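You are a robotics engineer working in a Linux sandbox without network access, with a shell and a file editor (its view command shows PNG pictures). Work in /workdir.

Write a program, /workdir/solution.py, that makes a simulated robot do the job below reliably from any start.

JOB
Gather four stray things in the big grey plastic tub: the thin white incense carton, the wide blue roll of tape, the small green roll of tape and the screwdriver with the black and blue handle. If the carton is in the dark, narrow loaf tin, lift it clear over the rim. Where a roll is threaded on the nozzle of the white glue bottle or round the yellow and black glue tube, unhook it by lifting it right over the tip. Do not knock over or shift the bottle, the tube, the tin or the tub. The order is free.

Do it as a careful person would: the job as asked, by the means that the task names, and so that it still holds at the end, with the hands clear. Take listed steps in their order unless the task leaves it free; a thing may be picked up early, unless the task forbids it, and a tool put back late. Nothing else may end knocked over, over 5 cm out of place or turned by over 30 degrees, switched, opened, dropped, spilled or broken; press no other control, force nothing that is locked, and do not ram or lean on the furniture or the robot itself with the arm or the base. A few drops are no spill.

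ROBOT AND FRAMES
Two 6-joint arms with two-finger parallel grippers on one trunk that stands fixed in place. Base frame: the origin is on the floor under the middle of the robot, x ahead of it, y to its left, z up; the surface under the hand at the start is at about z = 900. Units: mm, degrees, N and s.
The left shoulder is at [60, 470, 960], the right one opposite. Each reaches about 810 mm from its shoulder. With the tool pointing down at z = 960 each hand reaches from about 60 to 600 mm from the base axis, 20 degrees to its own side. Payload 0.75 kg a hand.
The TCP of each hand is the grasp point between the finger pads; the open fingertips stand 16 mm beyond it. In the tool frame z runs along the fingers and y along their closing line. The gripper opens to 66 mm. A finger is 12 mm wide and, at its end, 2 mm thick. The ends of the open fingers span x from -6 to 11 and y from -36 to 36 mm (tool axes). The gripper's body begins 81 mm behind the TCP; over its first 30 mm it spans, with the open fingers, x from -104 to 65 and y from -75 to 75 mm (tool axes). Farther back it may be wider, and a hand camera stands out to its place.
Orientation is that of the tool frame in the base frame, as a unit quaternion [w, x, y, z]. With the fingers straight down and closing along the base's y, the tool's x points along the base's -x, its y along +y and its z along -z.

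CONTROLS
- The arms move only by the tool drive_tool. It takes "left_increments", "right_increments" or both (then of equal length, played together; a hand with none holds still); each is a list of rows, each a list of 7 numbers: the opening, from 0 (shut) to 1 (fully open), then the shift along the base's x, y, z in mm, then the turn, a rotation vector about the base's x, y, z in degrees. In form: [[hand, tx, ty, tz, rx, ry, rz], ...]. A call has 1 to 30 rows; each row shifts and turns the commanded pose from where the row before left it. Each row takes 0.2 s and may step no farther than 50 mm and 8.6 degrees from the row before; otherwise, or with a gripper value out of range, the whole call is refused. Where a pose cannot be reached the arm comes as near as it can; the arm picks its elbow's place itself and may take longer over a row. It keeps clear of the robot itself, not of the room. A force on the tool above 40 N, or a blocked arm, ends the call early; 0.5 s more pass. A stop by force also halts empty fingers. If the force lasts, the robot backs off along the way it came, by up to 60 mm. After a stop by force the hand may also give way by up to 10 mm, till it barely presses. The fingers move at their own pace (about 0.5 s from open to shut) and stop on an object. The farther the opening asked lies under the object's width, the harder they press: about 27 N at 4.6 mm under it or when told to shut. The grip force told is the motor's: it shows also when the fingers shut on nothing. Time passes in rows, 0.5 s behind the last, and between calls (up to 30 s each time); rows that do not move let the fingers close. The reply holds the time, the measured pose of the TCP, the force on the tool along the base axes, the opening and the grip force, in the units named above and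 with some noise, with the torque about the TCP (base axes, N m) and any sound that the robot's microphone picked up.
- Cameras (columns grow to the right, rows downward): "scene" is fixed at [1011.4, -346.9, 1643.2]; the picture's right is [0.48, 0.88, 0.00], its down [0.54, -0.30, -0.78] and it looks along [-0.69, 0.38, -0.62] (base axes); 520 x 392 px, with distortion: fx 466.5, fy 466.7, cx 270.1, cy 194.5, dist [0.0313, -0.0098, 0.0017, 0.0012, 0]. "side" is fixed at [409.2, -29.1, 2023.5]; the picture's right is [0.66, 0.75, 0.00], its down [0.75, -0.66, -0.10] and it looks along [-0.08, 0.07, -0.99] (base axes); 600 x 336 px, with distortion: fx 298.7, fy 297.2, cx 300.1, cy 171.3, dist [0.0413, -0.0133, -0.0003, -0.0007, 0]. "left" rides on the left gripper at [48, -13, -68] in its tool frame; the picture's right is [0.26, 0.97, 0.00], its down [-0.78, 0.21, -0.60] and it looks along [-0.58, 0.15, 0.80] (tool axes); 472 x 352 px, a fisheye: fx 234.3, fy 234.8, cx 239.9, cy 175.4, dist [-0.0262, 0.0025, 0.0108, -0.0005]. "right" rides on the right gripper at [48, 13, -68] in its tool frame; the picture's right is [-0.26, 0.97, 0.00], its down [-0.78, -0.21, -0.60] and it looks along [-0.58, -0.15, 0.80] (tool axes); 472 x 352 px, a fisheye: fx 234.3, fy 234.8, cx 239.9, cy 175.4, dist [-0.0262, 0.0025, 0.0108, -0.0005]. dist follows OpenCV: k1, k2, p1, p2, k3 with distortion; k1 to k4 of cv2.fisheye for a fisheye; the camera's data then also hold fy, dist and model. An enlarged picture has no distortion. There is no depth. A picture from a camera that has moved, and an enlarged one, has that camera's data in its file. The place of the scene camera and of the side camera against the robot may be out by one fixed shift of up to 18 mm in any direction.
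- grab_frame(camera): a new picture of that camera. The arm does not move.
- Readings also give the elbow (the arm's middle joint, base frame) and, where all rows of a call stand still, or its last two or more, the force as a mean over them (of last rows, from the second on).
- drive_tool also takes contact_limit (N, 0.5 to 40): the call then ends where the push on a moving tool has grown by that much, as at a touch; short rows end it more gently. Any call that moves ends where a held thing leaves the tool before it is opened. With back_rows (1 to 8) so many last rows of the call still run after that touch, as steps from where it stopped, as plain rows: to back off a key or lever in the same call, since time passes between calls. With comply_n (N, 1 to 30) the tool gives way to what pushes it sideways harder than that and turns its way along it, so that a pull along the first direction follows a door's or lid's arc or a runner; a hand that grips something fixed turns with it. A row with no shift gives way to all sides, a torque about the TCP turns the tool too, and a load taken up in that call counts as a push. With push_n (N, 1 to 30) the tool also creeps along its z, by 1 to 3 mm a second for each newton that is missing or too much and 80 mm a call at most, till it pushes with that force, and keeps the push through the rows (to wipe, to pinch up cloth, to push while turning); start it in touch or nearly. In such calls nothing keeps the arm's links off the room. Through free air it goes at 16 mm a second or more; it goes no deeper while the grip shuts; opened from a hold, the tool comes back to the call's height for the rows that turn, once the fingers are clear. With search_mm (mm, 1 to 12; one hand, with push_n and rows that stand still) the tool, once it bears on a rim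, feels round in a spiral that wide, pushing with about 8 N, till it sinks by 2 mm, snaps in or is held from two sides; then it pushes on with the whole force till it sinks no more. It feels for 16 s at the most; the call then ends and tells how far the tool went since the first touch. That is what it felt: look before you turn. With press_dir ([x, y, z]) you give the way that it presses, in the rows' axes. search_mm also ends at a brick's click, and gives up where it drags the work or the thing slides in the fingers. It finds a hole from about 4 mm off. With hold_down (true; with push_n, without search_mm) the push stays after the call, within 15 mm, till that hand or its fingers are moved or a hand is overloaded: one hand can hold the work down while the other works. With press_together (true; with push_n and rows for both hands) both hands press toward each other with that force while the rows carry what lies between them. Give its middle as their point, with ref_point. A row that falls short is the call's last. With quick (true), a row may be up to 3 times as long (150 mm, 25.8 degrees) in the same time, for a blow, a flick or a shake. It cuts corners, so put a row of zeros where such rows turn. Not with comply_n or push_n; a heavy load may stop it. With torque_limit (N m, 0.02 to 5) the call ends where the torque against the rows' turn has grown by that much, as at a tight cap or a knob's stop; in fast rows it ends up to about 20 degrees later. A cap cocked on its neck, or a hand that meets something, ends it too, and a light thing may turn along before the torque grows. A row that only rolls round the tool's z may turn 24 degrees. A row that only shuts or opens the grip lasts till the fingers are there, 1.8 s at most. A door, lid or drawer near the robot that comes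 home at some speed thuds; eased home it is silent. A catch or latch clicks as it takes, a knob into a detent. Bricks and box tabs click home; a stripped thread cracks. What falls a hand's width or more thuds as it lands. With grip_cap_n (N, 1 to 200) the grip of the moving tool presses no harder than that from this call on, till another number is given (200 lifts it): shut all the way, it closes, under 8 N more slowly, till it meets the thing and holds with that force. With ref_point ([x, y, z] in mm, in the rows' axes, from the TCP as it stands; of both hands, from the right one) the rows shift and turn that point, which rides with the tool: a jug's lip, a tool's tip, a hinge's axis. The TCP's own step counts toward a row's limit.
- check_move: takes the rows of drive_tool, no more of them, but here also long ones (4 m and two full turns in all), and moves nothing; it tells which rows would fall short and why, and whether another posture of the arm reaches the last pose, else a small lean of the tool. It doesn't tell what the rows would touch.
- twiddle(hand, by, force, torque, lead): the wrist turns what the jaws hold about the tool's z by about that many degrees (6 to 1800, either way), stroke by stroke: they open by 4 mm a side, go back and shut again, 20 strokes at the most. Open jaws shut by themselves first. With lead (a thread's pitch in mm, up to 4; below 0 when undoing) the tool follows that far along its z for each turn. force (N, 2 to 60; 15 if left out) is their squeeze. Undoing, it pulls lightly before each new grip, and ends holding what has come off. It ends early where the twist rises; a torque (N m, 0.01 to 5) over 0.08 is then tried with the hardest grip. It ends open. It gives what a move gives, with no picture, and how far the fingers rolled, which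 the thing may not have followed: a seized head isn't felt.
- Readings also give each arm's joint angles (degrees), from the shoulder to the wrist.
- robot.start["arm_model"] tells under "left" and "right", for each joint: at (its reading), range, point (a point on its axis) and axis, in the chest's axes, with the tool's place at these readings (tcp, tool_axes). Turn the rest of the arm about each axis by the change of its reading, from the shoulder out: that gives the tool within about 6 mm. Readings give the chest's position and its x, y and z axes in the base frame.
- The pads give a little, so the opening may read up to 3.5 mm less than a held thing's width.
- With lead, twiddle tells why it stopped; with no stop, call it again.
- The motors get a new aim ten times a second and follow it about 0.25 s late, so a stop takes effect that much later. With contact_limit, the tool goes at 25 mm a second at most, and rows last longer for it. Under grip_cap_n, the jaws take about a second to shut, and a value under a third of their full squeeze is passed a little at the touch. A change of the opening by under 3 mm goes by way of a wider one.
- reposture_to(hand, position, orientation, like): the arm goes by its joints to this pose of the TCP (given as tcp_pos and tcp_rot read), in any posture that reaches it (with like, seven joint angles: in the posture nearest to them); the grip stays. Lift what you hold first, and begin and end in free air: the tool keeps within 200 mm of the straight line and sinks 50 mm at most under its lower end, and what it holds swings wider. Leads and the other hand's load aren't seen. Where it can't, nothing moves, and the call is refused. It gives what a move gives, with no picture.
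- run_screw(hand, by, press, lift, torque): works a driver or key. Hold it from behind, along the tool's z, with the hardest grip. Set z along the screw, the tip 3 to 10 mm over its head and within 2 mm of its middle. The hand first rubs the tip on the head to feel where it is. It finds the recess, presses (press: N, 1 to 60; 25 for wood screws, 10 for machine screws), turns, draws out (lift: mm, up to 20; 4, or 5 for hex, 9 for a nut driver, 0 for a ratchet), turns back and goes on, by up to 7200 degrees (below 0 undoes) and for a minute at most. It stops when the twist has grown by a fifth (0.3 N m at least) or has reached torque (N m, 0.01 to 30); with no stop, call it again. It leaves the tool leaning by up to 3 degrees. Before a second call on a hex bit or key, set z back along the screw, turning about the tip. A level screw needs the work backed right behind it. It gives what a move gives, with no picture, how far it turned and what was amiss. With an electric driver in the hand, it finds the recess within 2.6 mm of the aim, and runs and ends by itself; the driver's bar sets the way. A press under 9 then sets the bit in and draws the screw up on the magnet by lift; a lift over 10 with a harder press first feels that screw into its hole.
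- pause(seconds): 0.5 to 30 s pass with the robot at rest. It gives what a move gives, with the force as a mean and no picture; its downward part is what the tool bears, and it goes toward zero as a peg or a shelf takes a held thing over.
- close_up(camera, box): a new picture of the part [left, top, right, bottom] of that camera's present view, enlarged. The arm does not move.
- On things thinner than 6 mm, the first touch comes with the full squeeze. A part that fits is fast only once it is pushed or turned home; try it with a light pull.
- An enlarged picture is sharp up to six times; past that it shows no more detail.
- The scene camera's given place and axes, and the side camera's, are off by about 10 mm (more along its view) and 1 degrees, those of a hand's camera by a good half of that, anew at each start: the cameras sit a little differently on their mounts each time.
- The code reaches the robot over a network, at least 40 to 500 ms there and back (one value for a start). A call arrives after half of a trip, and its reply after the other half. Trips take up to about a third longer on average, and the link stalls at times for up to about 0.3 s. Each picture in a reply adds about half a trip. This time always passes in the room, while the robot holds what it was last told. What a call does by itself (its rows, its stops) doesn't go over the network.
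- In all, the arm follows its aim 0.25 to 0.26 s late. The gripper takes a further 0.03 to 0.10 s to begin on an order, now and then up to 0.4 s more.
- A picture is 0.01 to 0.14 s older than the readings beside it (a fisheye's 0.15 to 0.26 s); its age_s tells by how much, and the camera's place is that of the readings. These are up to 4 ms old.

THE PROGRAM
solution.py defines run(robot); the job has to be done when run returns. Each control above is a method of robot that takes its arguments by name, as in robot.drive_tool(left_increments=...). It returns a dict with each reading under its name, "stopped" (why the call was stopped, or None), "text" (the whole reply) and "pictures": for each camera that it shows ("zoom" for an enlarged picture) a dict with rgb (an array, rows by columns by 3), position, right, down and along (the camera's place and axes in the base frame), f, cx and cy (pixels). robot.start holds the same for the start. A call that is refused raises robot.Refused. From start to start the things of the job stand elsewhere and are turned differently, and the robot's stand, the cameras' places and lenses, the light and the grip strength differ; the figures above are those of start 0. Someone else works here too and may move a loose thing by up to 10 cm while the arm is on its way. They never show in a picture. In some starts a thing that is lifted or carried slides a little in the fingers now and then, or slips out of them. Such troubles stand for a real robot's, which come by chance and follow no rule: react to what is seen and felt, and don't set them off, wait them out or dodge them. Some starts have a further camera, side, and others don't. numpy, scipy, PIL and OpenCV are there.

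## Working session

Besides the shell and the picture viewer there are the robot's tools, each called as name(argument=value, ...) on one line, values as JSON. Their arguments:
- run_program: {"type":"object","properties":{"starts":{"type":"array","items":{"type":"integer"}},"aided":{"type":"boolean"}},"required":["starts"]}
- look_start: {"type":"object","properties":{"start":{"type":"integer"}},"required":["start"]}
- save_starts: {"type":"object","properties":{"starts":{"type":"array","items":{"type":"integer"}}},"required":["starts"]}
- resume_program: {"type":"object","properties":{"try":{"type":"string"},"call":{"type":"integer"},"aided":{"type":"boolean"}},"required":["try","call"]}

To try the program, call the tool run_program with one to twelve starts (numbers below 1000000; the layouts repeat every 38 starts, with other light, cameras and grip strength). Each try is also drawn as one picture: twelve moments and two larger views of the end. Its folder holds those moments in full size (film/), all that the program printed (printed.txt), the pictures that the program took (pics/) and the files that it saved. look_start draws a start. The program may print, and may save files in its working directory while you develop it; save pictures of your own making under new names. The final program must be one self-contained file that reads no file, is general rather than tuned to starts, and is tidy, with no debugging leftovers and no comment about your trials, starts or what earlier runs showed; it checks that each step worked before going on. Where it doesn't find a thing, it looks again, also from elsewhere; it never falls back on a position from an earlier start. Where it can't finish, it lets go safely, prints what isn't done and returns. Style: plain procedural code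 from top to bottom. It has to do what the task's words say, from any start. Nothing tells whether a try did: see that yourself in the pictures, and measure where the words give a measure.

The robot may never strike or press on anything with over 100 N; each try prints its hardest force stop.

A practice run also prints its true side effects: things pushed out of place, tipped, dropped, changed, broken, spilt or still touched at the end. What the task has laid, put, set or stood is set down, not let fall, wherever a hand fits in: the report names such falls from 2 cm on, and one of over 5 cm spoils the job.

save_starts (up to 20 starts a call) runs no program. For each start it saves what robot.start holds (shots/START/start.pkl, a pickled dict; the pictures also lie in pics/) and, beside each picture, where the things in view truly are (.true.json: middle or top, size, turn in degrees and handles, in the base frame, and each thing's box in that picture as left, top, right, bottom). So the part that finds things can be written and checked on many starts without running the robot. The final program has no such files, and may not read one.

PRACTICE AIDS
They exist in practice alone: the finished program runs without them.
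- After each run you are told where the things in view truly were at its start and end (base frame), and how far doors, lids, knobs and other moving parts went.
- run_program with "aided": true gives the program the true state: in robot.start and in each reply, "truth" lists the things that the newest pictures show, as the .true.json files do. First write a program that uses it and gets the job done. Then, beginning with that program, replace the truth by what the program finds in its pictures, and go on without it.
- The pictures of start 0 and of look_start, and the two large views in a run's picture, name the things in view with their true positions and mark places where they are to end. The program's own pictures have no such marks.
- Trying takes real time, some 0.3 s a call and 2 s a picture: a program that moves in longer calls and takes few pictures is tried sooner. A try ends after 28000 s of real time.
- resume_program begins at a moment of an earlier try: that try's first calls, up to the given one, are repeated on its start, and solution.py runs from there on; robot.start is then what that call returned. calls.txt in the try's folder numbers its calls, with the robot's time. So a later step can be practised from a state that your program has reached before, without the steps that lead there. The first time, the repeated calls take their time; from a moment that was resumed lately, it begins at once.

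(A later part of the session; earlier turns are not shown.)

```bash
cd /workdir && cat src/p3_cam.py src/p4_survey.py
```

```text
# ---------------------------------------------------------------- pictures and self-calibration

# Spread of an arm's unknown errors: six joint offsets, shift and turn of its camera, and its sag.
ERROR_SPREAD = np.array([0.8, 0.4, 0.3, 3.0, 1.0, 1.5, 8, 8, 8, 0.5, 0.5, 0.4, 1.0])


def pixel_rays(lens, pixels):
    """Unit rays, in the camera's axes, through these pixels."""
    x = (np.asarray(pixels, float) - lens.centre) / lens.focal
    if lens.fisheye is None:
        return unit(np.concatenate([x, np.ones_like(x[..., :1])], -1))
    radius = np.linalg.norm(x, axis=-1, keepdims=True) + 1e-9
    angle = radius
    for _ in range(8):
        angle = radius / np.polyval([*lens.fisheye[::-1], 1], angle ** 2)
    return np.concatenate([x * np.sin(angle) / radius, np.cos(angle)], -1)


def project(view, points):
    """Pixels at which a view shows these points."""
    v = (np.asarray(points, float) - view.eye) @ view.axes
    if view.lens.fisheye is None:
        return v[..., :2] / np.maximum(v[..., 2:], 1e-3) * view.lens.focal + view.lens.centre
    radius = np.linalg.norm(v[..., :2], axis=-1, keepdims=True) + 1e-9
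    angle = np.arctan2(radius, v[..., 2:])
    bent = angle * np.polyval([*view.lens.fisheye[::-1], 1], angle ** 2)
    return v[..., :2] / radius * bent * view.lens.focal + view.lens.centre


def make_view(picture, hand, reply):
    """A hand camera's picture, with the camera's place as read, in the tool frame."""
    q = read_joints(reply, hand)
    tcp, tool = tool_pose(hand, q)
    left, _, right = np.linalg.svd(np.stack([picture[k] for k in ('right', 'down', 'along')], 1))
    lens = Record(centre=np.array([picture['cx'], picture['cy']]),
                  focal=np.array([picture['f'], picture.get('fy', picture['f'])]),
                  fisheye=np.array(picture['dist']) if picture.get('model') == 'fisheye' else None)
    return Record(hand=hand, q=q, lens=lens, rgb=np.asarray(picture['rgb']), layers={}, boxes=[],
                  opening=reply[hand + '_gripper_width'],
                  mount=tool.T @ (picture['position'] - tcp), mount_axes=tool.T @ left @ right)


def place_view(view, errors):
    view.tcp, view.tool = true_pose(view.hand, view.q, errors)
    view.eye = view.tcp + view.tool @ (view.mount + errors[6:9])
    view.axes = view.tool @ turn_by(errors[9:12]) @ view.mount_axes


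def free_pixels(views):
    """Pixels of a hand's camera that show the room: the rest is dark in every view."""
    bright = np.percentile([cv2.GaussianBlur(v.rgb.max(2), (0, 0), 1) for v in views], 90, axis=0)
    _, patches = cv2.connectedComponents((bright < 0.55 * np.percentile(bright, 75)).astype(np.uint8))
    at_border = np.unique(np.concatenate([patches[-1], patches[:, 0], patches[:, -1]]))
    free = ~np.isin(patches, at_border[at_border > 0])
    return cv2.erode(free.astype(np.uint8), np.ones((5, 5))) > 0


def white_level(views, free):
    """The colour in which a camera shows the light grey of the bench."""
    pixels = np.vstack([v.rgb[free][::7] for v in views]).astype(np.float32)
    low, high = np.percentile(pixels.sum(1), [55, 85])
    return np.median(pixels[(pixels.sum(1) > low) & (pixels.sum(1) <= high)], 0)


def find_features(view):
    grey = cv2.cvtColor(view.rgb, cv2.COLOR_RGB2GRAY)
    inner = cv2.erode(view.free.astype(np.uint8), np.ones((7, 7)))
    sift = cv2.SIFT_create(1200, 3, 0.012, 10, 1.6, cv2.CV_32F, True)
    spots, marks = sift.detectAndCompute(grey, inner)
    marks = np.zeros((0, 128), np.float32) if marks is None else marks
    view.rays = pixel_rays(view.lens, np.reshape([s.pt for s in spots], (-1, 2)))
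    view.marks = np.sqrt(marks / (marks.sum(1, keepdims=True) + 1e-6))


def match_views(a, b):
    """Pairs of feature numbers that look alike in two views."""
    if min(len(a.marks), len(b.marks)) < 10:
        return np.zeros((0, 2), int)
    distance = 1 - a.marks @ b.marks.T
    best, (nearest, second) = distance.argmin(1), np.partition(distance, 1, axis=1)[:, :2].T
    sure = (nearest < 0.6 * second) & (distance.argmin(0)[best] == np.arange(len(best)))
    return np.stack([np.flatnonzero(sure), best[sure]], 1)


def epipolar_miss(eye_a, ray_a, eye_b, ray_b):
    """Angle by which two rays miss each other."""
    base = unit(eye_b - eye_a)
    across_a, across_b = np.cross(base, ray_a), np.cross(base, ray_b)
    size = np.sqrt((across_a ** 2).sum(-1) + (across_b ** 2).sum(-1) + 1e-6)
    return np.degrees((across_a * ray_b).sum(-1, keepdims=True) / size[:, None])


def meeting_points(eyes, rays, track, weight):
    """For each track the point nearest to its rays."""
    across = (np.eye(3) - rays[:, :, None] * rays[:, None, :]) * weight[:, None, None]
    adder = csr_matrix((np.ones(len(track)), (track, np.arange(len(track)))))
    left = (adder @ across.reshape(-1, 9)).reshape(-1, 3, 3) + 1e-9 * np.eye(3)
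    return np.linalg.solve(left, (adder @ np.einsum('nij,nj->ni', across, eyes))[..., None])[..., 0]


def robust_step(misses, x, spread, scale, noise):
    """One step of a fit that discounts misses beyond scale; x is expected within spread of 0."""
    miss = misses(x)
    slope = np.stack([(misses(x + step) - miss) * 100 for step in np.diag(spread) / 100], -1)
    flat, step = slope.reshape(-1, len(x)), np.zeros(len(x))
    for _ in range(6):
        size = ((miss + slope @ step) ** 2).sum(1) / scale ** 2
        weight = np.repeat(1 / (noise * (1 + size)) ** 2, miss.shape[1])
        step = -np.linalg.solve(flat.T @ (flat * weight[:, None]) + np.eye(len(x)),
                                flat.T @ (weight * miss.ravel()) + x / spread)
    return x + step * spread


def calibrate(rig):
    """Fit both arms' errors so that the rays to like features meet, and keep those points."""
    views, spread = rig.views, np.tile(ERROR_SPREAD, 2)
    starts = np.cumsum([0] + [len(v.rays) for v in views])
    owner = np.repeat(np.arange(len(views)), np.diff(starts))
    rays = np.vstack([v.rays for v in views])
    first, second = np.vstack([pairs + starts[[i, j]] for i, j, pairs in rig.matches]).T

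    def sights(x, *groups):
        for view in views:
            place_view(view, x[:13] if view.hand == 'left' else x[13:])
        eyes, axes = np.array([v.eye for v in views]), np.array([v.axes for v in views])
        return [part for group in groups for part in
                (eyes[owner[group]], np.einsum('nij,nj->ni', axes[owner[group]], rays[group]))]

    def pair_misses(x):
        return epipolar_miss(*sights(x, first, second))

    def track_misses(x):
        eyes, lines = sights(x, seen)
        return np.degrees(unit(meeting_points(eyes, lines, track, weight)[track] - eyes) - lines)

    x = np.concatenate([rig.errors['left'], rig.errors['right']])
    for scale in (3, 1.5, 0.7, 0.3, 0.2):
        x = robust_step(pair_misses, x, spread, scale, max(scale, 0.3))
    good = np.abs(pair_misses(x)[:, 0]) < 0.3
    links = csr_matrix((np.ones(good.sum()), (first[good], second[good])), shape=(len(rays),) * 2)
    family = connected_components(links, directed=False)[1]
    seen = np.flatnonzero(np.bincount(family)[family] >= 3)
    track = np.unique(family[seen], return_inverse=True)[1]
    weight = np.ones(len(seen))
    for scale in (1, 0.5, 0.3, 0.3, 0.25, 0.25):
        for _ in range(2):
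            eyes, lines = sights(x, seen)
            to_point = meeting_points(eyes, lines, track, weight)[track] - eyes
            miss = np.degrees(np.linalg.norm(unit(to_point) - lines, axis=1))
            weight = 1e5 / (1e4 + (to_point ** 2).sum(1)) / (1 + (miss / scale) ** 2) ** 2
        x = robust_step(track_misses, x, spread, scale, 0.15)
    rig.errors = {'left': x[:13], 'right': x[13:]}
    eyes, lines = sights(x, seen)
    good = miss < 0.3
    count = np.bincount(track, good)
    mean_line = np.stack([np.bincount(track, good * c) for c in lines.T], 1) / np.maximum(count, 1)[:, None]
    sure = (count >= 3) & (np.linalg.norm(mean_line, axis=1) < np.cos(np.radians(4)))
    rig.points = meeting_points(eyes, lines, track, weight)[sure]
    return {hand: int(sum(views[i].hand == hand for i in owner[seen[good]])) for hand in SIDE}


# ---------------------------------------------------------------- looking over the bench

# Heading from the shoulder toward the middle, reach, height, tilt and spin of the tool.
SURVEY = [(-5, 270, 1250, 35, -120), (0, 400, 1150, 0, -90), (5, 400, 1150, 35, -60),
          (10, 370, 1140, 0, 0), (10, 260, 1290, 30, 20), (5, 330, 1280, 25, 90),
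          (15, 440, 1150, 30, 130), (25, 420, 1140, -5, 80), (25, 350, 1160, -5, -30),
          (30, 480, 1170, 15, -90), (40, 440, 1270, 30, -45), (45, 330, 1140, 30, -15),
          (40, 360, 1170, 0, 30), (50, 380, 1280, 25, 90), (45, 520, 1150, 25, 120),
          (55, 460, 1190, 15, 0)]
PARKED = (0, 260, 1200, 0, 0)


def posture(hand, toward, reach, height, tilt, spin):
    yaw = -SIDE[hand] * toward
    tcp = shoulder(hand) * [1, 1, 0] + turn_z(yaw)[:, 0] * reach + UP * height
    return joints_for(hand, tcp, tool_axes(yaw, tilt, spin * SIDE[hand]))


def beside_fingers(view):
    """Pixels that the fingers, at their present opening, do not hide."""
    shown = np.ones(view.rgb.shape[:2], np.uint8)
    for finger in project(view, view.tcp + finger_skin(round(view.opening)) @ view.tool.T).astype(np.int32):
        for cut in range(finger.shape[1] - 2):
            cv2.fillConvexPoly(shown, cv2.convexHull(finger[:, cut:cut + 2].reshape(-1, 2)), 0)
    return cv2.erode(shown, np.ones((7, 7))) > 0


def take_view(rig, hand):
    view = make_view(rig.robot.grab_frame(camera=hand)['pictures'][hand], hand, rig.reply)
    place_view(view, rig.errors[hand])
    view.boxes = boxes_of(rig)
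    if hand in rig.free:
        view.free, view.white = rig.free[hand] & beside_fingers(view), rig.white[hand]
    return view


def add_view(rig, view):
    """Keep a view for the calibration."""
    find_features(view)
    for number, other in enumerate(rig.views):
        pairs = match_views(view, other)
        if len(pairs) >= 12:
            rig.matches.append((len(rig.views), number, pairs))
    rig.views.append(view)


def look_over(rig, hands=tuple(SIDE)):
    """Pictures of the whole bench, from other sides than the time before.

    One arm looks from its own side to the middle while the other goes the opposite way.
    """
    flip, views = (1, 1, 1, 1, (-1) ** rig.surveys), []
    rig.surveys += 1
    for hand in hands:
        reposture(rig, hand, posture(hand, *PARKED))
    for pair in zip(SURVEY, SURVEY[::-1]):
        goals = {hand: posture(hand, *np.multiply(entry, flip)) for hand, entry in zip(SIDE, pair) if hand in hands}
        drive(rig, goals)
        views += [take_view(rig, hand) for hand in hands]
    drive(rig, {hand: posture(hand, *PARKED) for hand in hands})
    return views


def learn_cameras(rig, views):
    """Calibrate both arms and cameras with these views added; whether there was enough to go by."""
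    for hand in SIDE:
        own = [view for view in views if view.hand == hand]
        rig.free[hand] = free_pixels(own)
        rig.white[hand] = white_level(own, rig.free[hand])
    for view in views:
        view.free, view.white = rig.free[view.hand], rig.white[view.hand]
        add_view(rig, view)
    return len(rig.matches) > 10 and min(calibrate(rig).values()) > 150


def new_rig(robot):
    """All that is known of the robot and the bench."""
    return Record(robot=robot, reply=robot.start, aim={}, way_out=[],
                  opening={hand: FULL_OPENING for hand in SIDE},
                  lag={hand: np.zeros((2, 6)) for hand in SIDE},
                  errors={hand: np.zeros(13) for hand in SIDE},
                  views=[], matches=[], free={}, white={}, surveys=0,
                  things={}, lost=set(), tried=Counter(), failures=Counter())
```

```bash
cd /workdir && cat src/p5_find.py
```

```text
# ---------------------------------------------------------------- finding things

BENCH, FLOOR = 900.0, 904.0  # heights of the bench and of the floors of tub and tin
BENCH_AREA = ((170, 860), (-640, 640))
TUB_SIZE, TIN_SIZE = np.array([250, 300, 90.0]), np.array([250, 130, 70.0])
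CARTON_SIZE = np.array([172, 26, 14.0])
ROLL_SIZE = {'green roll': (31, 20.5, 17, 19), 'blue roll': (56, 40.5, 38, 25)}  # radii, height
HANDLE = np.array([(-45.5, 6), (-42, 10.7), (-33, 14), (-15, 15.7), (0, 15.8), (20, 13.6), (39, 10.3),
                   (46, 11.6), (53, 13.8), (60.5, 11.5), (63.5, 4.5)])  # radius along the screwdriver
SCREWDRIVER_TIP = 123
WALLS = {'tub': ((242, 289), (246, 296)), 'tin': ((212, 88), (243, 123))}  # sizes at floor and rim
BOTTLE_SEAT = 1021.0  # height on which a roll rests on the bottle
# The layer and the height by which each of the things that stay is found, and the least score.
LANDMARKS = {'tub': ('edges', 990, 0.3), 'tin': ('edges', 970, 0.3),
             'bottle': ('purple', 1046, 0.08), 'tube': ('yellow', 1042, 0.2)}
LAYER = {'carton': 'white', 'green roll': 'green', 'blue roll': 'blue', 'screwdriver': 'black'}
SURE_SCORE = {'carton': 0.6, 'green roll': 0.6, 'blue roll': 0.55, 'screwdriver': 0.8}
HALF_HEIGHT = {'carton': 7.0, 'green roll': 9.5, 'blue roll': 12.5, 'screwdriver': 15.5}


def circle(radius, height, count=40):
    angle = np.arange(count) * 2 * np.pi / count
    return np.stack([radius * np.cos(angle), radius * np.sin(angle), np.full(count, height)], 1)


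def corners_of(kind):
    """Points, in a thing's own frame, whose hull is what its colour layer shows of it."""
    if kind == 'carton':
        return np.array([(x, y, z) for x in (-1, 1) for y in (-1, 1) for z in (-1, 1)]) * CARTON_SIZE / 2
    if kind == 'screwdriver':
        return np.vstack([circle(radius, along, 20) for along, radius in HANDLE])[:, [2, 0, 1]]
    outer, _, _, height = ROLL_SIZE[kind]
    return np.vstack([circle(outer, -height / 2), circle(outer, height / 2)])


def rounded_box(u, v, size, radius):
    """Signed distance from a rectangle with round corners."""
    du, dv = np.abs(u) - size[0] / 2 + radius, np.abs(v) - size[1] / 2 + radius
    return np.hypot(np.maximum(du, 0), np.maximum(dv, 0)) + np.minimum(np.maximum(du, dv), 0) - radius


def plan_distance(kind, u, v):
    """Signed distance from what is matched of a thing when it is seen from above."""
    if kind == 'tub':
        return np.abs(rounded_box(u, v, TUB_SIZE - 3, 14)) - 3.5
    if kind == 'tin':
        return np.abs(rounded_box(u, v, TIN_SIZE - 8, 14)) - 7
    if kind == 'carton':
        return rounded_box(u, v, CARTON_SIZE, 1)
    if kind == 'screwdriver':
        return np.min([np.hypot(u - np.clip(along, -45 + r, 64 - r), v) - r
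                       for along in range(-45, 64, 4) for r in [np.interp(along, *HANDLE.T)]], 0)
    if kind == 'bottle':
        return np.hypot(u, v) - 11
    if kind == 'tube':
        return rounded_box(u, v, (7, 46), 2)
    outer, core, _, _ = ROLL_SIZE[kind]
    return np.abs(np.hypot(u, v) - (outer + core) / 2) - (outer - core) / 2


def layer_of(view, name):
    """How much each pixel looks like the named colour, from about 0 to 1."""
    rgb = cv2.GaussianBlur(view.rgb.astype(np.float32), (0, 0), 0.6) / view.white
    red, green, blue = cv2.split(rgb)
    total = red + green + blue + 0.25
    if name == 'grey':
        return np.log(total) / 1.2
    if name == 'white':
        return np.log(rgb.min(2) + 0.1) / 1.1
    if name == 'black':
        return -np.log(np.minimum(red, 1) + 0.25) / 1.0
    excess = {'blue': (blue - red) / 0.24 - np.maximum(red - green, 0) / 0.1,
              'green': (green - np.maximum(red, blue)) / 0.2,
              'purple': (np.minimum(red, blue) - green) / 0.12,
              'yellow': (np.minimum(red, green) - blue) / 0.25}[name]
    return np.clip(excess / total, 0, 1.2)


def sample(image, pixels, outside=np.nan):
    pixels = np.asarray(pixels, np.float32)
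    return cv2.remap(image, pixels, None, cv2.INTER_LINEAR, borderValue=outside)


def masked_layer(view, name):
    if name not in view.layers:
        view.layers = {name: np.where(view.free, layer_of(view, name), np.nan).astype(np.float32)}
    return view.layers[name]


def in_sight(view, points):
    """Which points are not hidden by the walls of the tub or the tin."""
    shown = np.ones(points.shape[:-1], bool)
    for box in view.boxes:
        share = np.clip((box.centre[2] - points[..., 2:]) / np.maximum(view.eye[2] - points[..., 2:], 1), 0, 1)
        here, at_rim = [rounded_box(*np.moveaxis((p - box.centre) @ box.axes[:, :2], -1, 0), WALLS[box.kind][1], 14)
                        for p in (points, points + share * (view.eye - points))]
        shown &= (share[..., 0] == 0) | (at_rim * np.sign(here) > 7)
    return shown


def plan_map(views, name, height, area, cell=2.0):
    """The views' median of a layer, or of its edges, on a level plane; with the plane's points."""
    xs, ys = [np.arange(low, high, cell) for low, high in area]
    grid = np.stack([*np.meshgrid(xs, ys, indexing='ij'), np.full((len(xs), len(ys)), height)], -1)
    stack = []
    for view in views:
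        ray = unit(grid - view.eye)
        level = sample(masked_layer(view, 'grey' if name == 'edges' else name), project(view, grid))
        if name == 'edges':
            level = np.minimum(np.hypot(*np.gradient(level)) * 40 / cell, 1.5)
        elif name in LAYER.values():
            level[~in_sight(view, grid)] = np.nan
        stack.append(np.where(ray[..., 2] < -0.55, level, np.nan).astype(np.float32))
    stack = np.sort(stack, 0)
    count = np.isfinite(stack).sum(0)[None]
    middle = (np.take_along_axis(stack, (count - 1) // 2, 0) + np.take_along_axis(stack, count // 2, 0))[0] / 2
    return np.where(count[0] >= min(2, len(views)), middle, np.nan).astype(np.float32), grid


def match_plan(kind, level, grid, yaws, evenness):
    """Score, place and yaw at which a thing's shape stands out best from its surroundings."""
    cell = grid[1, 0, 0] - grid[0, 0, 0]
    reach = {'tub': 210, 'tin': 155, 'carton': 100, 'screwdriver': 80}.get(kind, 70)
    steps = np.arange(-(reach // cell), reach // cell + 1) * cell
    x, y = np.meshgrid(steps, steps, indexing='ij')
    known, level = np.isfinite(level).astype(np.float32), np.nan_to_num(level)
    best = (-np.inf, grid[0, 0], 0)
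    for yaw in yaws:
        c, s = turn_z(yaw)[:2, 0]
        distance = plan_distance(kind, c * x + s * y, c * y - s * x)
        score = np.zeros_like(level)
        for sign, zone in ((1, distance < -1), (-1, (distance > 2) & (distance < 10))):
            kernel = (zone / zone.sum()).astype(np.float32)
            share, total, squares = [cv2.filter2D(m, -1, kernel, borderType=cv2.BORDER_CONSTANT)
                                     for m in (known, level, level ** 2)]
            mean = total / np.maximum(share, 0.01)
            scatter = np.sqrt(np.maximum(squares / np.maximum(share, 0.01) - mean ** 2, 0))
            score += np.where(share > 0.6, sign * mean - evenness * scatter, -9)
        peak = np.unravel_index(score.argmax(), score.shape)
        best = max(best, (score[peak], grid[peak], yaw), key=lambda entry: entry[0])
    return best


def around(point, reach):
    return [(c - reach, c + reach) for c in point[:2]]


def search(views, kind, layer, height, area):
    """The best match for a thing at this height: over the whole area first, then finely."""
    span = {'tub': 180, 'tin': 180, 'carton': 180, 'tube': 180, 'screwdriver': 360}.get(kind, 1)
    pitch, evenness = (4, 0.2) if layer == 'edges' else (8, 0.5)
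    rough = plan_map(views, layer, height, area, 2.0 if kind in ('tube', 'bottle') else 3.0)
    _, place, yaw = match_plan(kind, *rough, range(0, span, pitch), evenness)
    fine = plan_map(views, layer, height, around(place, 190 if layer == 'edges' else 110), 1.5)
    yaws = yaw + np.linspace(-0.75, 0.75, 9) * pitch if span > 1 else [0]
    score, place, yaw = match_plan(kind, *fine, yaws, evenness)
    return Record(kind=kind, centre=place.copy(), axes=turn_z(yaw), score=float(score))


def outline(view, thing):
    """Points along a thing's outline in a view, and the outward direction there in the picture."""
    corners = thing.centre + corners_of(thing.kind) @ thing.axes.T
    look = unit(thing.centre - view.eye)
    side = unit(np.cross(look, view.axes[:, 1]))
    depth = np.maximum((corners - view.eye) @ look, 1)
    flat = (corners - view.eye) @ np.stack([side, np.cross(look, side)], 1) / depth[:, None]
    order = cv2.convexHull((flat * 1000).astype(np.float32), returnPoints=False)[:, 0]
    order = np.append(order, order[0])
    length = np.append(0, np.cumsum(np.linalg.norm(np.diff(flat[order], axis=0), axis=1)))
    at = (np.arange(96) + 0.5) / 96 * length[-1]
    loops = [([np.stack([np.interp(s, length, c) for c in corners[order].T], 1)
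               for s in (at, at + length[-1] / 500)], 1)]
    if thing.kind == 'screwdriver':  # the hull bridges the handle's neck
        for line in loops[0][0]:
            along = (line - thing.centre) @ thing.axes[:, 0]
            middle, neck = thing.centre + np.outer(along, thing.axes[:, 0]), (along > 0) & (along < 53)
            line[neck] = (middle + unit(line - middle) * np.interp(along, *HANDLE.T)[:, None])[neck]
    if thing.kind in ROLL_SIZE and abs(look @ thing.axes[:, 2]) > 0.4:
        _, core, _, height = ROLL_SIZE[thing.kind]
        ring = thing.centre + circle(core, -np.sign(look @ thing.axes[:, 2]) * height / 2, 320) @ thing.axes.T
        loops.append(([ring[::8], ring[1::8]], -1))
    points, normals = [], []
    for (here, ahead), outward in loops:
        pixels = project(view, here)
        normal = unit(project(view, ahead) - pixels)[:, ::-1] * [1, -1]
        points.append(here)
        normals.append(normal * outward * np.sign((normal * (pixels - pixels.mean(0))).sum()))
    return np.vstack(points), np.vstack(normals)


def find_edges(view, thing, reach):
    """Where a thing's colour ends near its expected outline, within reach mm."""
    points, normals = outline(view, thing)
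    pixels = project(view, points)
    scale = np.linalg.norm(thing.centre - view.eye) / view.lens.focal[0]
    reach = max(reach / scale, 2.5)
    offsets = np.arange(-int(2 * reach) - 5, int(2 * reach) + 6) / 2
    profile = sample(masked_layer(view, LAYER[thing.kind]),
                     pixels[:, None] + offsets[:, None] * normals[:, None])
    kernel = np.array([[1, 2, 3, 3, 2, 0, -2, -3, -3, -2, -1]], np.float32) / 11
    fall = cv2.filter2D(profile, -1, kernel)[:, 5:-5]
    shown = np.isfinite(fall[:, len(offsets) // 2 - 5]) & in_sight(view, points)
    fall = np.nan_to_num(fall)
    peak = (fall * (1 - 0.4 * (offsets[5:-5] / reach) ** 2))[:, 1:-1].argmax(1) + 1
    before, top, after = [fall[np.arange(len(fall)), peak + k] for k in (-1, 0, 1)]
    shift = offsets[5:-5][peak] + np.clip((before - after) / np.minimum(before + after - 2 * top, -1e-6), -2, 2) / 4
    found = shown & (top > max(0.1, 0.3 * np.median(np.append(top[shown], 0))))
    sense = unit(np.stack([((project(view, points + axis) - pixels) * normals).sum(1)
                           for axis in thing.axes.T[:2]], 1))
    return Record(view=view, own=((points - thing.centre) @ thing.axes)[found], normals=normals[found],
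                  pixels=(pixels + shift[:, None] * normals)[found],
                  shown=sense[shown], close=sense[found & (np.abs(shift) * scale < max(1.5 * scale, 1))])


def facing(views, point):
    """The views that look down on a point."""
    return [v for v in views if unit(point - v.eye) @ v.axes[:, 2] > 0.45 and unit(point - v.eye)[2] < -0.45]


def fit_thing(views, guess, shift=(15, 15, 5), turn=(3, 3, 10), reach=12, frame=np.eye(3)):
    """Move a thing's model, by about shift and turn in this frame, until its outline lies on the edges.

    Its score is the share of the outline that does so, counted in the direction where that is least.
    """
    spread, x = np.array([*shift, *turn, 0.4], float), np.zeros(7)

    def moved(x):
        return Record(kind=guess.kind, centre=guess.centre + frame @ x[:3], axes=turn_by(frame @ x[3:6]) @ guess.axes)

    def misses(x):
        thing = moved(x)
        return np.concatenate([np.zeros(1)] + [
            ((project(e.view, thing.centre + e.own @ thing.axes.T) - e.pixels) * e.normals).sum(1) + x[6]
            for e in edges])[:, None]

    for part in (1, 1, 0.6, 0.4, 0.25, 0.2):
        edges = [find_edges(view, moved(x), reach * part) for view in views]
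        x = robust_step(misses, x, spread, max(reach * part / 3, 1), 2.0)
    thing = moved(x)
    edges = [find_edges(view, thing, 3) for view in views]
    close, shown = [np.vstack([np.zeros((1, 2))] + [getattr(e, part) for e in edges]) for part in ('close', 'shown')]
    thing.score = eigvalsh(close.T @ close, shown.T @ shown + np.eye(2))[0]
    return thing


def boxes_of(rig):
    return [rig.things[kind] for kind in WALLS if kind in rig.things]


def laid_flat(rig, thing):
    """A fitted thing put level on the surface under it, unless it is clearly tilted or off it."""
    boxed = any(rounded_box(*((thing.centre - box.centre) @ box.axes)[:2], WALLS[box.kind][1], 14) < 0
                for box in boxes_of(rig))
    seated = thing.kind == 'green roll' and thing.centre[2] > BOTTLE_SEAT - 10
    middle = (BOTTLE_SEAT if seated else FLOOR if boxed else BENCH) + HALF_HEIGHT[thing.kind]
    if abs(middle - thing.centre[2]) > 10 or thing.axes[2, 2] < np.cos(np.radians(9)):
        return thing
    return Record(kind=thing.kind, centre=np.append(thing.centre[:2], middle),
                  axes=turn_z(heading(thing.axes[:, 0])), score=thing.score)


def guesses_for(rig, views, kind):
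    """Where a thing may be, the likeliest first."""
    last = [rig.things[kind]] if kind in rig.things else []
    yield from last
    areas = [BENCH_AREA] + [around(thing.centre, 210) for thing in last + boxes_of(rig)]
    for base, area in product([BOTTLE_SEAT] * (kind == 'green roll') + [FLOOR, 930, 970], areas):
        middle = base + HALF_HEIGHT[kind]
        guess = search(views, kind, LAYER[kind], middle + HALF_HEIGHT[kind] * (kind != 'screwdriver'), area)
        guess.centre[2] = middle
        yield guess


def locate(rig, views, kind):
    """The best fit of a loose thing to the views, or None if nothing fits well enough."""
    fits = []
    for guess in guesses_for(rig, views, kind):
        near = facing(views, guess.centre)
        fits.append(fit_thing(near, guess, (15, 15, 8), (1, 1, 10)))
        if kind == 'screwdriver':  # its handle looks much the same end for end
            turned = Record(kind=kind, centre=guess.centre + 18 * guess.axes[:, 0], axes=guess.axes @ turn_z(180))
            fits.append(fit_thing(near, turned, (15, 15, 8), (1, 1, 10)))
        if max(fit.score for fit in fits) > SURE_SCORE[kind]:
            return max(fits, key=lambda fit: fit.score)
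        for _ in range(2):
            fits.append(fit_thing(near, fits[-1], (15, 15, 15), (20 if kind in ROLL_SIZE else 1, 20, 10), 18, fits[-1].axes))
    best = max(fits, key=lambda fit: fit.score)
    return best if best.score > SURE_SCORE[kind] / 2 else None
```

```bash
cd /workdir && cat src/p6_plan.py
```

```text
# ---------------------------------------------------------------- room for the hand and its load

# Cuts through a finger: z, least and greatest x, inner and outer y beyond half the opening.
FINGER = np.array([(16, 3, 8, 0, 2), (8, -2, 10, 0.7, 4.7), (0, -6, 11, 1.4, 7.5), (-17, -14, 15, 3, 14.5),
                   (-37, -23, 21, 4.7, 23.5), (-48, -27, 30, 5.7, 26), (-72, -20, 21, 6.5, 26)])
HAND_BOXES = [((-19, 30), (-76, 76), (-97, -72)), ((-33, 15), (-20, 20), (-130, -97)),
              ((-70, -33), (-15, 15), (-135, -112)), ((-112, -62), (-24, 24), (-138, -92)),
              ((30, 67), (-28, 28), (-94, -68))]
TOP = {'tub': 990.0, 'tin': 970.0, 'bottle': 1075.0, 'tube': 1050.0}
BOTTLE_STEPS = [(33, 1008), (27, 1015), (21, 1019), (14.5, 1048), (7, 1062), (4, 1075)]  # radius, top


def box_skin(box, spacing=13):
    lines = [np.linspace(low, high, int((high - low) / spacing) + 2) for low, high in box]
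    points = np.stack(np.meshgrid(*lines), -1).reshape(-1, 3)
    return points[(points[:, :, None] == np.array(box)).any((1, 2))]


HAND_SKIN = np.vstack([box_skin(box) for box in HAND_BOXES])


@cache
def finger_skin(opening):
    """Points on the fingers, in the tool frame, by finger, line along it and cut."""
    z = np.array([16, 12, 8, 4, 0, -5, -11, -17, -24, -31, -37, -43, -48, -60, -72])
    low, high, inner, outer = [np.interp(-z, -FINGER[:, 0], c) for c in FINGER.T[1:]]
    return np.array([[np.stack([x, side * (opening / 2 + y), z], 1)
                      for x in (low, (low + high) / 2, high) for y in (inner, outer)] for side in (-1, 1)])


@cache
def skin_of(kind):
    """Points on a thing, in its own frame."""
    if kind == 'carton':
        return box_skin(np.stack([-CARTON_SIZE, CARTON_SIZE], 1) / 2, 15)
    if kind == 'screwdriver':
        profile = [*HANDLE, *((along, 4) for along in range(75, SCREWDRIVER_TIP + 1, 12))]
        return np.vstack([circle(radius, along, 4) for along, radius in profile])[:, [2, 0, 1]]
    outer, _, hole, height = ROLL_SIZE[kind]
    return np.vstack([circle(radius, z, 24) for radius in (outer, hole) for z in (-height / 2, height / 2)])


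def skin(thing):
    return thing.centre + skin_of(thing.kind) @ thing.axes.T


def extruded(across, along):
    return np.hypot(np.maximum(across, 0), np.maximum(along, 0)) + np.minimum(np.maximum(across, along), 0)


def distance_from(thing, points):
    """Signed distance of points from a thing."""
    u, v, w = np.moveaxis((points - thing.centre) @ thing.axes, -1, 0)
    kind, z = thing.kind, points[..., 2]
    if kind in WALLS:
        size = [np.interp(z, (FLOOR, TOP[kind]), ends) for ends in zip(*WALLS[kind])]
        return extruded(np.abs(rounded_box(u, v, size, 14)) - 3, z - TOP[kind])
    if kind == 'bottle':
        return np.min([extruded(np.hypot(u, v) - radius, z - top) for radius, top in BOTTLE_STEPS], 0)
    if kind == 'tube':
        size = [np.interp(z, (935, TOP[kind]), (31, end)) for end in (4, 48)]
        return extruded(rounded_box(u, v, size, size[0] / 2), z - TOP[kind])
    if kind == 'carton':
        return extruded(rounded_box(u, v, CARTON_SIZE, 0), np.abs(w) - HALF_HEIGHT[kind])
    if kind == 'screwdriver':
        return extruded(np.hypot(v, w) - np.interp(u, *HANDLE.T), np.maximum(HANDLE[0, 0] - u, u - SCREWDRIVER_TIP))
    outer, _, hole, height = ROLL_SIZE[kind]
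    return extruded(np.abs(np.hypot(u, v) - (outer + hole) / 2) - (outer - hole) / 2, np.abs(w) - height / 2)


def depth_in(tub, points):
    """How far points lie within the outline of the tub's floor."""
    u, v, _ = np.moveaxis((points - tub.centre) @ tub.axes, -1, 0)
    return -rounded_box(u, v, WALLS['tub'][0], 14) - 2


def distance(rig, points, skip=None):
    """Distance of points from everything that stands on the bench but the thing to skip."""
    low, high = points.reshape(-1, 3).min(0), points.reshape(-1, 3).max(0)
    nearest = np.full(points.shape[:-1], 100.0)
    for thing in rig.things.values():
        apart = np.linalg.norm((thing.centre - np.clip(thing.centre, low, high))[:2])
        if thing.kind != skip and apart < (270 if thing.kind in WALLS else 170):
            nearest = np.minimum(nearest, distance_from(thing, points))
    return nearest


def carried(load, tcp, axes):
    """A thing known in the tool frame, in the base frame."""
    return Record(kind=load.kind, centre=tcp + axes @ load.centre, axes=axes @ load.axes)


def as_load(thing, tcp, axes):
    return Record(kind=thing.kind, centre=(thing.centre - tcp) @ axes, axes=axes.T @ thing.axes)


def hand_room(rig, hand, tcp, axes, opening, skip=None):
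    """Least distance of an arm from the things around it; negative if it cannot take this pose."""
    q = joints_for(hand, tcp, axes)
    if not in_range(q):
        return -50.0
    elbow, wrist, _, _ = arm_points(hand, q)
    links = np.vstack([np.linspace(elbow, wrist, 12), wrist + np.outer((25, 50), axes[:, 2])])
    body = np.vstack([tcp + HAND_SKIN @ axes.T, links])
    fingers = tcp + finger_skin(opening).reshape(-1, 3) @ axes.T
    girth = np.repeat((3, 40, 0), (len(HAND_SKIN), len(links), len(fingers)))
    over_floor = (body[:, 2] - girth[:len(body)]).min() - FLOOR
    return min((distance(rig, np.vstack([body, fingers]), skip) - girth).min(), over_floor)


def load_room(rig, load, tcp, axes):
    return distance(rig, skin(carried(load, tcp, axes)), load.kind).min()


# ---------------------------------------------------------------- planning grasps, places and ways

PAD = np.array([3.5, 0.0, 4.0])  # the middle of the fingers' hold, in the tool frame
TIP_GAP = 2.5  # how far the fingertips stay over what a thing lies on
OVER = 22.0  # how far a load passes over a rim or a tip
SAFE = 14.0  # more room than this is not sought


def crowding(room):
    """The cost of having this little room; other costs are weighed against it."""
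    return np.maximum(SAFE - room, 0) ** 2 / 8 + 100 * (room < 1)


def stretch(hand, tcp, axes):
    """How far a pose lies beyond the easy reach; there, the joints' friction reads as a large force."""
    return np.maximum(np.linalg.norm(tcp - axes[:, 2] * WRIST - shoulder(hand), axis=-1) - EASY_REACH, 0)


def peg_of(rig, thing):
    """The bottle or tube on which a roll is threaded, if any."""
    for peg in (rig.things.get('bottle'), rig.things.get('tube')):
        if peg and thing.kind in ROLL_SIZE:
            if np.linalg.norm((peg.centre - thing.centre)[:2]) < ROLL_SIZE[thing.kind][2]:
                return peg
    return None


def holds(rig, thing):
    """Ways to hold a thing: the point, the heading of the fingers' plane and its lean, width and opening."""
    if thing.kind not in ROLL_SIZE:
        width, openings, offsets = (26, (46, 38), (0, -30, 30)) if thing.kind == 'carton' else (32, (54, 44), (0,))
        return [(thing.centre + thing.axes[:, 0] * offset, heading(thing.axes[:, 0]) + flip, lean, width, opening)
                for offset, flip, lean, opening in product(offsets, (0, 180), (0, -7, 7), openings)]
    (outer, _, hole, _), peg = ROLL_SIZE[thing.kind], peg_of(rig, thing)
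    if 2 * outer < FULL_OPENING and peg:
        return [(thing.centre, yaw, 0, 2 * outer, FULL_OPENING) for yaw in range(0, 360, 10)]
    # Closing draws the roll after the fingers: that should be off its peg's side rather than against it.
    middle = thing.centre + 0.15 * (peg.centre - thing.centre) * [1, 1, 0] if peg else thing.centre
    radial = [thing.axes[:, :2] @ (turn_z(yaw)[:, 1] @ thing.axes[:, :2]) for yaw in range(0, 360, 15)]
    return [(middle + unit(way) * side * (outer + hole) / 2, heading(way) - 90, -side * lean,
             outer - hole, outer - hole + 16 + lean // 4)
            for way, side, lean in product(radial, (-1, 1), (0, 7, 14, 21))]


def over_base(tcp, axes, width, base):
    """The TCP, raised if need be so that the fingertips stay off the surface at height base."""
    return tcp + UP * max(0, base + TIP_GAP - (tcp + finger_skin(width) @ axes.T)[..., 2].min())


def lift_way(rig, grasp, tcp, axes):
    """TCP positions that take a load up clear of what surrounds it, and the least room on the way."""
    def room_at(point):
        return min(hand_room(rig, grasp.hand, point, axes, grasp.width, thing.kind),
                   1.3 * load_room(rig, grasp.load, point, axes), 1.3 * SAFE)

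    thing = carried(grasp.load, tcp, axes)
    peg = peg_of(rig, thing)
    rise = TOP[peg.kind if peg else 'tub'] + OVER - skin(thing)[:, 2].min()
    swerves = np.vstack([np.zeros(3), circle(1.5, 0, 4), circle(4, 0, 8)]) + UP * 8
    way, least = [tcp], np.inf
    while way[-1][2] < tcp[2] + rise:
        rooms = [room_at(way[-1] + swerves[0])]
        rooms += [room_at(way[-1] + swerve) for swerve in swerves[1:] if rooms[0] < 1.3 * SAFE]
        best = np.argmax(rooms - 0.1 * np.linalg.norm(swerves[:len(rooms), :2], axis=1))
        way.append(way[-1] + swerves[best])
        least = min(least, rooms[best] + max(0, 70 - (way[-1] - tcp)[2]) / 3)
    return np.array(way[1:]), least


def grasps_of(rig, thing):
    """The cheapest grasp of each style that is in reach and has room to close and lift."""
    base, styles = skin(thing)[:, 2].min(), {}
    hands = [hand for hand in SIDE if np.linalg.norm(thing.centre - shoulder(hand)) < 780]
    for (point, yaw, lean, width, opening), tilt in product(holds(rig, thing), range(-30, 46, 5)):
        axes = turn_by(turn_z(yaw)[:, 0] * lean) @ tool_axes(yaw, tilt)
        tcp = over_base(point - axes @ PAD, axes, width, base)
        snug = opening - width < 8  # such a thing is entered from the side, where it is round
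        near = -turn_z(yaw)[:, 0] * 45 if snug else UP * 45
        hover = near + UP * 25 - axes[:, 2] * 50
        for hand in hands:
            room = np.inf
            for offset in (0, near, hover):
                room = min(room, hand_room(rig, hand, tcp + offset, axes, opening, thing.kind)) if room > 1 else 0
            if room <= 1:
                continue
            aside = np.round((thing.centre - point) @ turn_z(yaw)[:, :2] / 30)
            style = (hand, tilt, lean, *aside, thing.kind == 'screwdriver' and thing.axes[:, 0] @ axes[:, 0] > 0)
            cost = (abs(tilt - 10) / 15 + abs(lean) / 3 + 3 * abs(aside[0]) - (opening - width) / 5
                    + abs(joints_for(hand, tcp, axes)[5]) / (15 if snug else 120)
                    + crowding(room) + 2 * rig.tried[thing.kind, style])
            if style not in styles or cost < styles[style].cost:
                # A roll that is pinched by its wall tips with the leaning fingers.
                tipping = turn_by(turn_z(yaw)[:, 0] * np.sign(lean) * max(abs(lean) - 5, 0) * (thing.kind in ROLL_SIZE))
                held = Record(kind=thing.kind, centre=point + tipping @ (thing.centre - point), axes=tipping @ thing.axes)
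                styles[style] = Record(hand=hand, tcp=tcp, axes=axes, width=width, opening=opening, near=near,
                                       hover=hover, thing=thing, load=as_load(held, tcp, axes),
                                       tilt=tilt, style=style, room=room, cost=cost)
    grasps = sorted(styles.values(), key=lambda grasp: grasp.cost)[:30]
    for grasp in grasps:
        way, room = lift_way(rig, grasp, grasp.tcp, grasp.axes)
        grasp.cost += crowding(room) + stretch(grasp.hand, way, grasp.axes).max() / 8
    return grasps


def over_rim(hand, load, tcp, axes):
    """The pose above a place at which the load clears the rim, tipped outward if the reach needs it."""
    outward, best = np.cross(unit((tcp - shoulder(hand)) * [1, 1, 0]), UP), None
    for tip in range(0, 31, 3):
        tipped = turn_by(outward * tip) @ axes
        above = tcp + UP * (TOP['tub'] + OVER - skin(carried(load, tcp, tipped))[:, 2].min())
        if in_range(joints_for(hand, above, tipped)):
            best = above, tipped
            if stretch(hand, *best) < 5:
                break
    return best or (above, tipped)


def place_room(rig, grasp, tcp, axes):
    """The least room of the hand on its way down to a place and up again."""
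    room = hand_room(rig, grasp.hand, tcp, axes, grasp.opening, grasp.load.kind)
    if room > 1:
        way = straight(grasp.hand, (tcp, axes), over_rim(grasp.hand, grasp.load, tcp, axes), 45)
        room = min(room, *(hand_room(rig, grasp.hand, *tool_pose(grasp.hand, q), grasp.opening, grasp.load.kind)
                           if in_range(q) else 0 for q in way))
    return room


def places_for(rig, kind, grasps):
    """A spread of good ways to set a thing flat on the tub's floor.

    The hand may tilt more or less than at the grasp: the thing then pivots between the pads as it lands.
    """
    tub, manners = rig.things['tub'], {}
    for grasp, pitch in product(grasps, range(-20, 21, 5)):
        manner, cost = (grasp.style[0], grasp.tilt + pitch, *grasp.style[2:]), grasp.cost + abs(pitch) / 2.5
        if cost < manners.get(manner, (np.inf,))[0]:
            manners[manner] = (cost, grasp, pitch)
    steps = np.array(list(product(range(-99, 100, 9), range(-117, 118, 9), [0])))
    centres = (tub.centre + steps @ tub.axes.T) * [1, 1, 0] + UP * (FLOOR + HALF_HEIGHT[kind])
    poses, costs = [], []
    for yaw in range(0, 360, 12):
        flat = tub.axes @ turn_z(yaw)
        points = centres[:, None] + skin_of(kind) @ flat.T
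        free = np.minimum(distance(rig, points, kind), depth_in(tub, points)).min(1)
        for cost, grasp, pitch in manners.values():
            level = flat @ grasp.load.axes.T
            axes = level @ turn_y(-pitch)
            tcp = over_base(centres[0] + level @ (PAD - grasp.load.centre) - axes @ PAD, axes, grasp.width, FLOOR)
            body = tcp - centres[0] + np.vstack([HAND_SKIN, finger_skin(grasp.opening)[:, 3, -3]]) @ axes.T
            body = (body[body[:, 2] + centres[0, 2] < max(TOP['tub'] + 10, body[:, 2].min() + centres[0, 2] + 1)]) @ tub.axes
            walls = np.array(WALLS['tub'][1]) / 2 - 6 - np.maximum(steps + body.max(0), -steps - body.min(0))[:, :2]
            beyond = stretch(grasp.hand, centres + tcp - centres[0], axes)
            poses.append((cost, grasp, flat, free, tcp - centres[0], axes, 0 if kind in ROLL_SIZE else yaw // 24))
            costs.append(np.float32(cost + crowding(np.minimum(free, walls.min(1))) + beyond / 8 + 100 * (beyond > 23)))
    places, tries, costs = {}, Counter(), np.reshape(costs, (-1, len(steps)))
    affordable = np.flatnonzero(costs < 60)
    for index in affordable[np.argsort(costs.flat[affordable])]:
        number, cell = divmod(index, len(steps))
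        cost, grasp, flat, free, offset, axes, turn = poses[number]
        key = (*steps[cell] // 18, turn)
        if len(places) == 300 or tries.total() == 3000:
            break
        if key not in places and tries[key] < 25 and in_range(joints_for(grasp.hand, centres[cell] + offset, axes)):
            tries[key] += 1
            room = min(free[cell], place_room(rig, grasp, centres[cell] + offset, axes))
            cost += stretch(grasp.hand, centres[cell] + offset, axes) / 8
            if cost + crowding(room) < costs[number, cell] + 3:
                places[key] = Record(grasp=grasp, spot=Record(kind=kind, centre=centres[cell], axes=flat), room=room,
                                     tcp=centres[cell] + offset, axes=axes, cost=cost + crowding(room))
    return list(places.values())


def first_place(pools, ALL=False):
    """The place from the first pool with which the places of all pools go together best."""
    chains, costs = np.zeros((1, 0), int), np.zeros(1, np.float32)
    for number, pool in enumerate(pools):
        points = np.array([np.vstack([skin(p.spot), p.tcp + np.vstack([
            finger_skin(p.grasp.opening)[:, 1::4, :8:2].reshape(-1, 3), box_skin(HAND_BOXES[-1], 30)]) @ p.axes.T])
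            for p in pool])
        total = costs[:, None] + np.float32([place.cost for place in pool])
        for earlier, chosen in zip(pools[:number], chains.T):
            total += 0.6 * np.float32(crowding(np.array([distance_from(p.spot, points).min(1) for p in earlier])))[chosen]
        kept = np.argsort(total, axis=None)[:10000]
        chains, costs = np.column_stack([chains[kept // len(pool)], kept % len(pool)]), total.flat[kept]
    return pools[0][chains[0, 0]] if not ALL else [pool[n] for pool, n in zip(pools, chains[0])]
```

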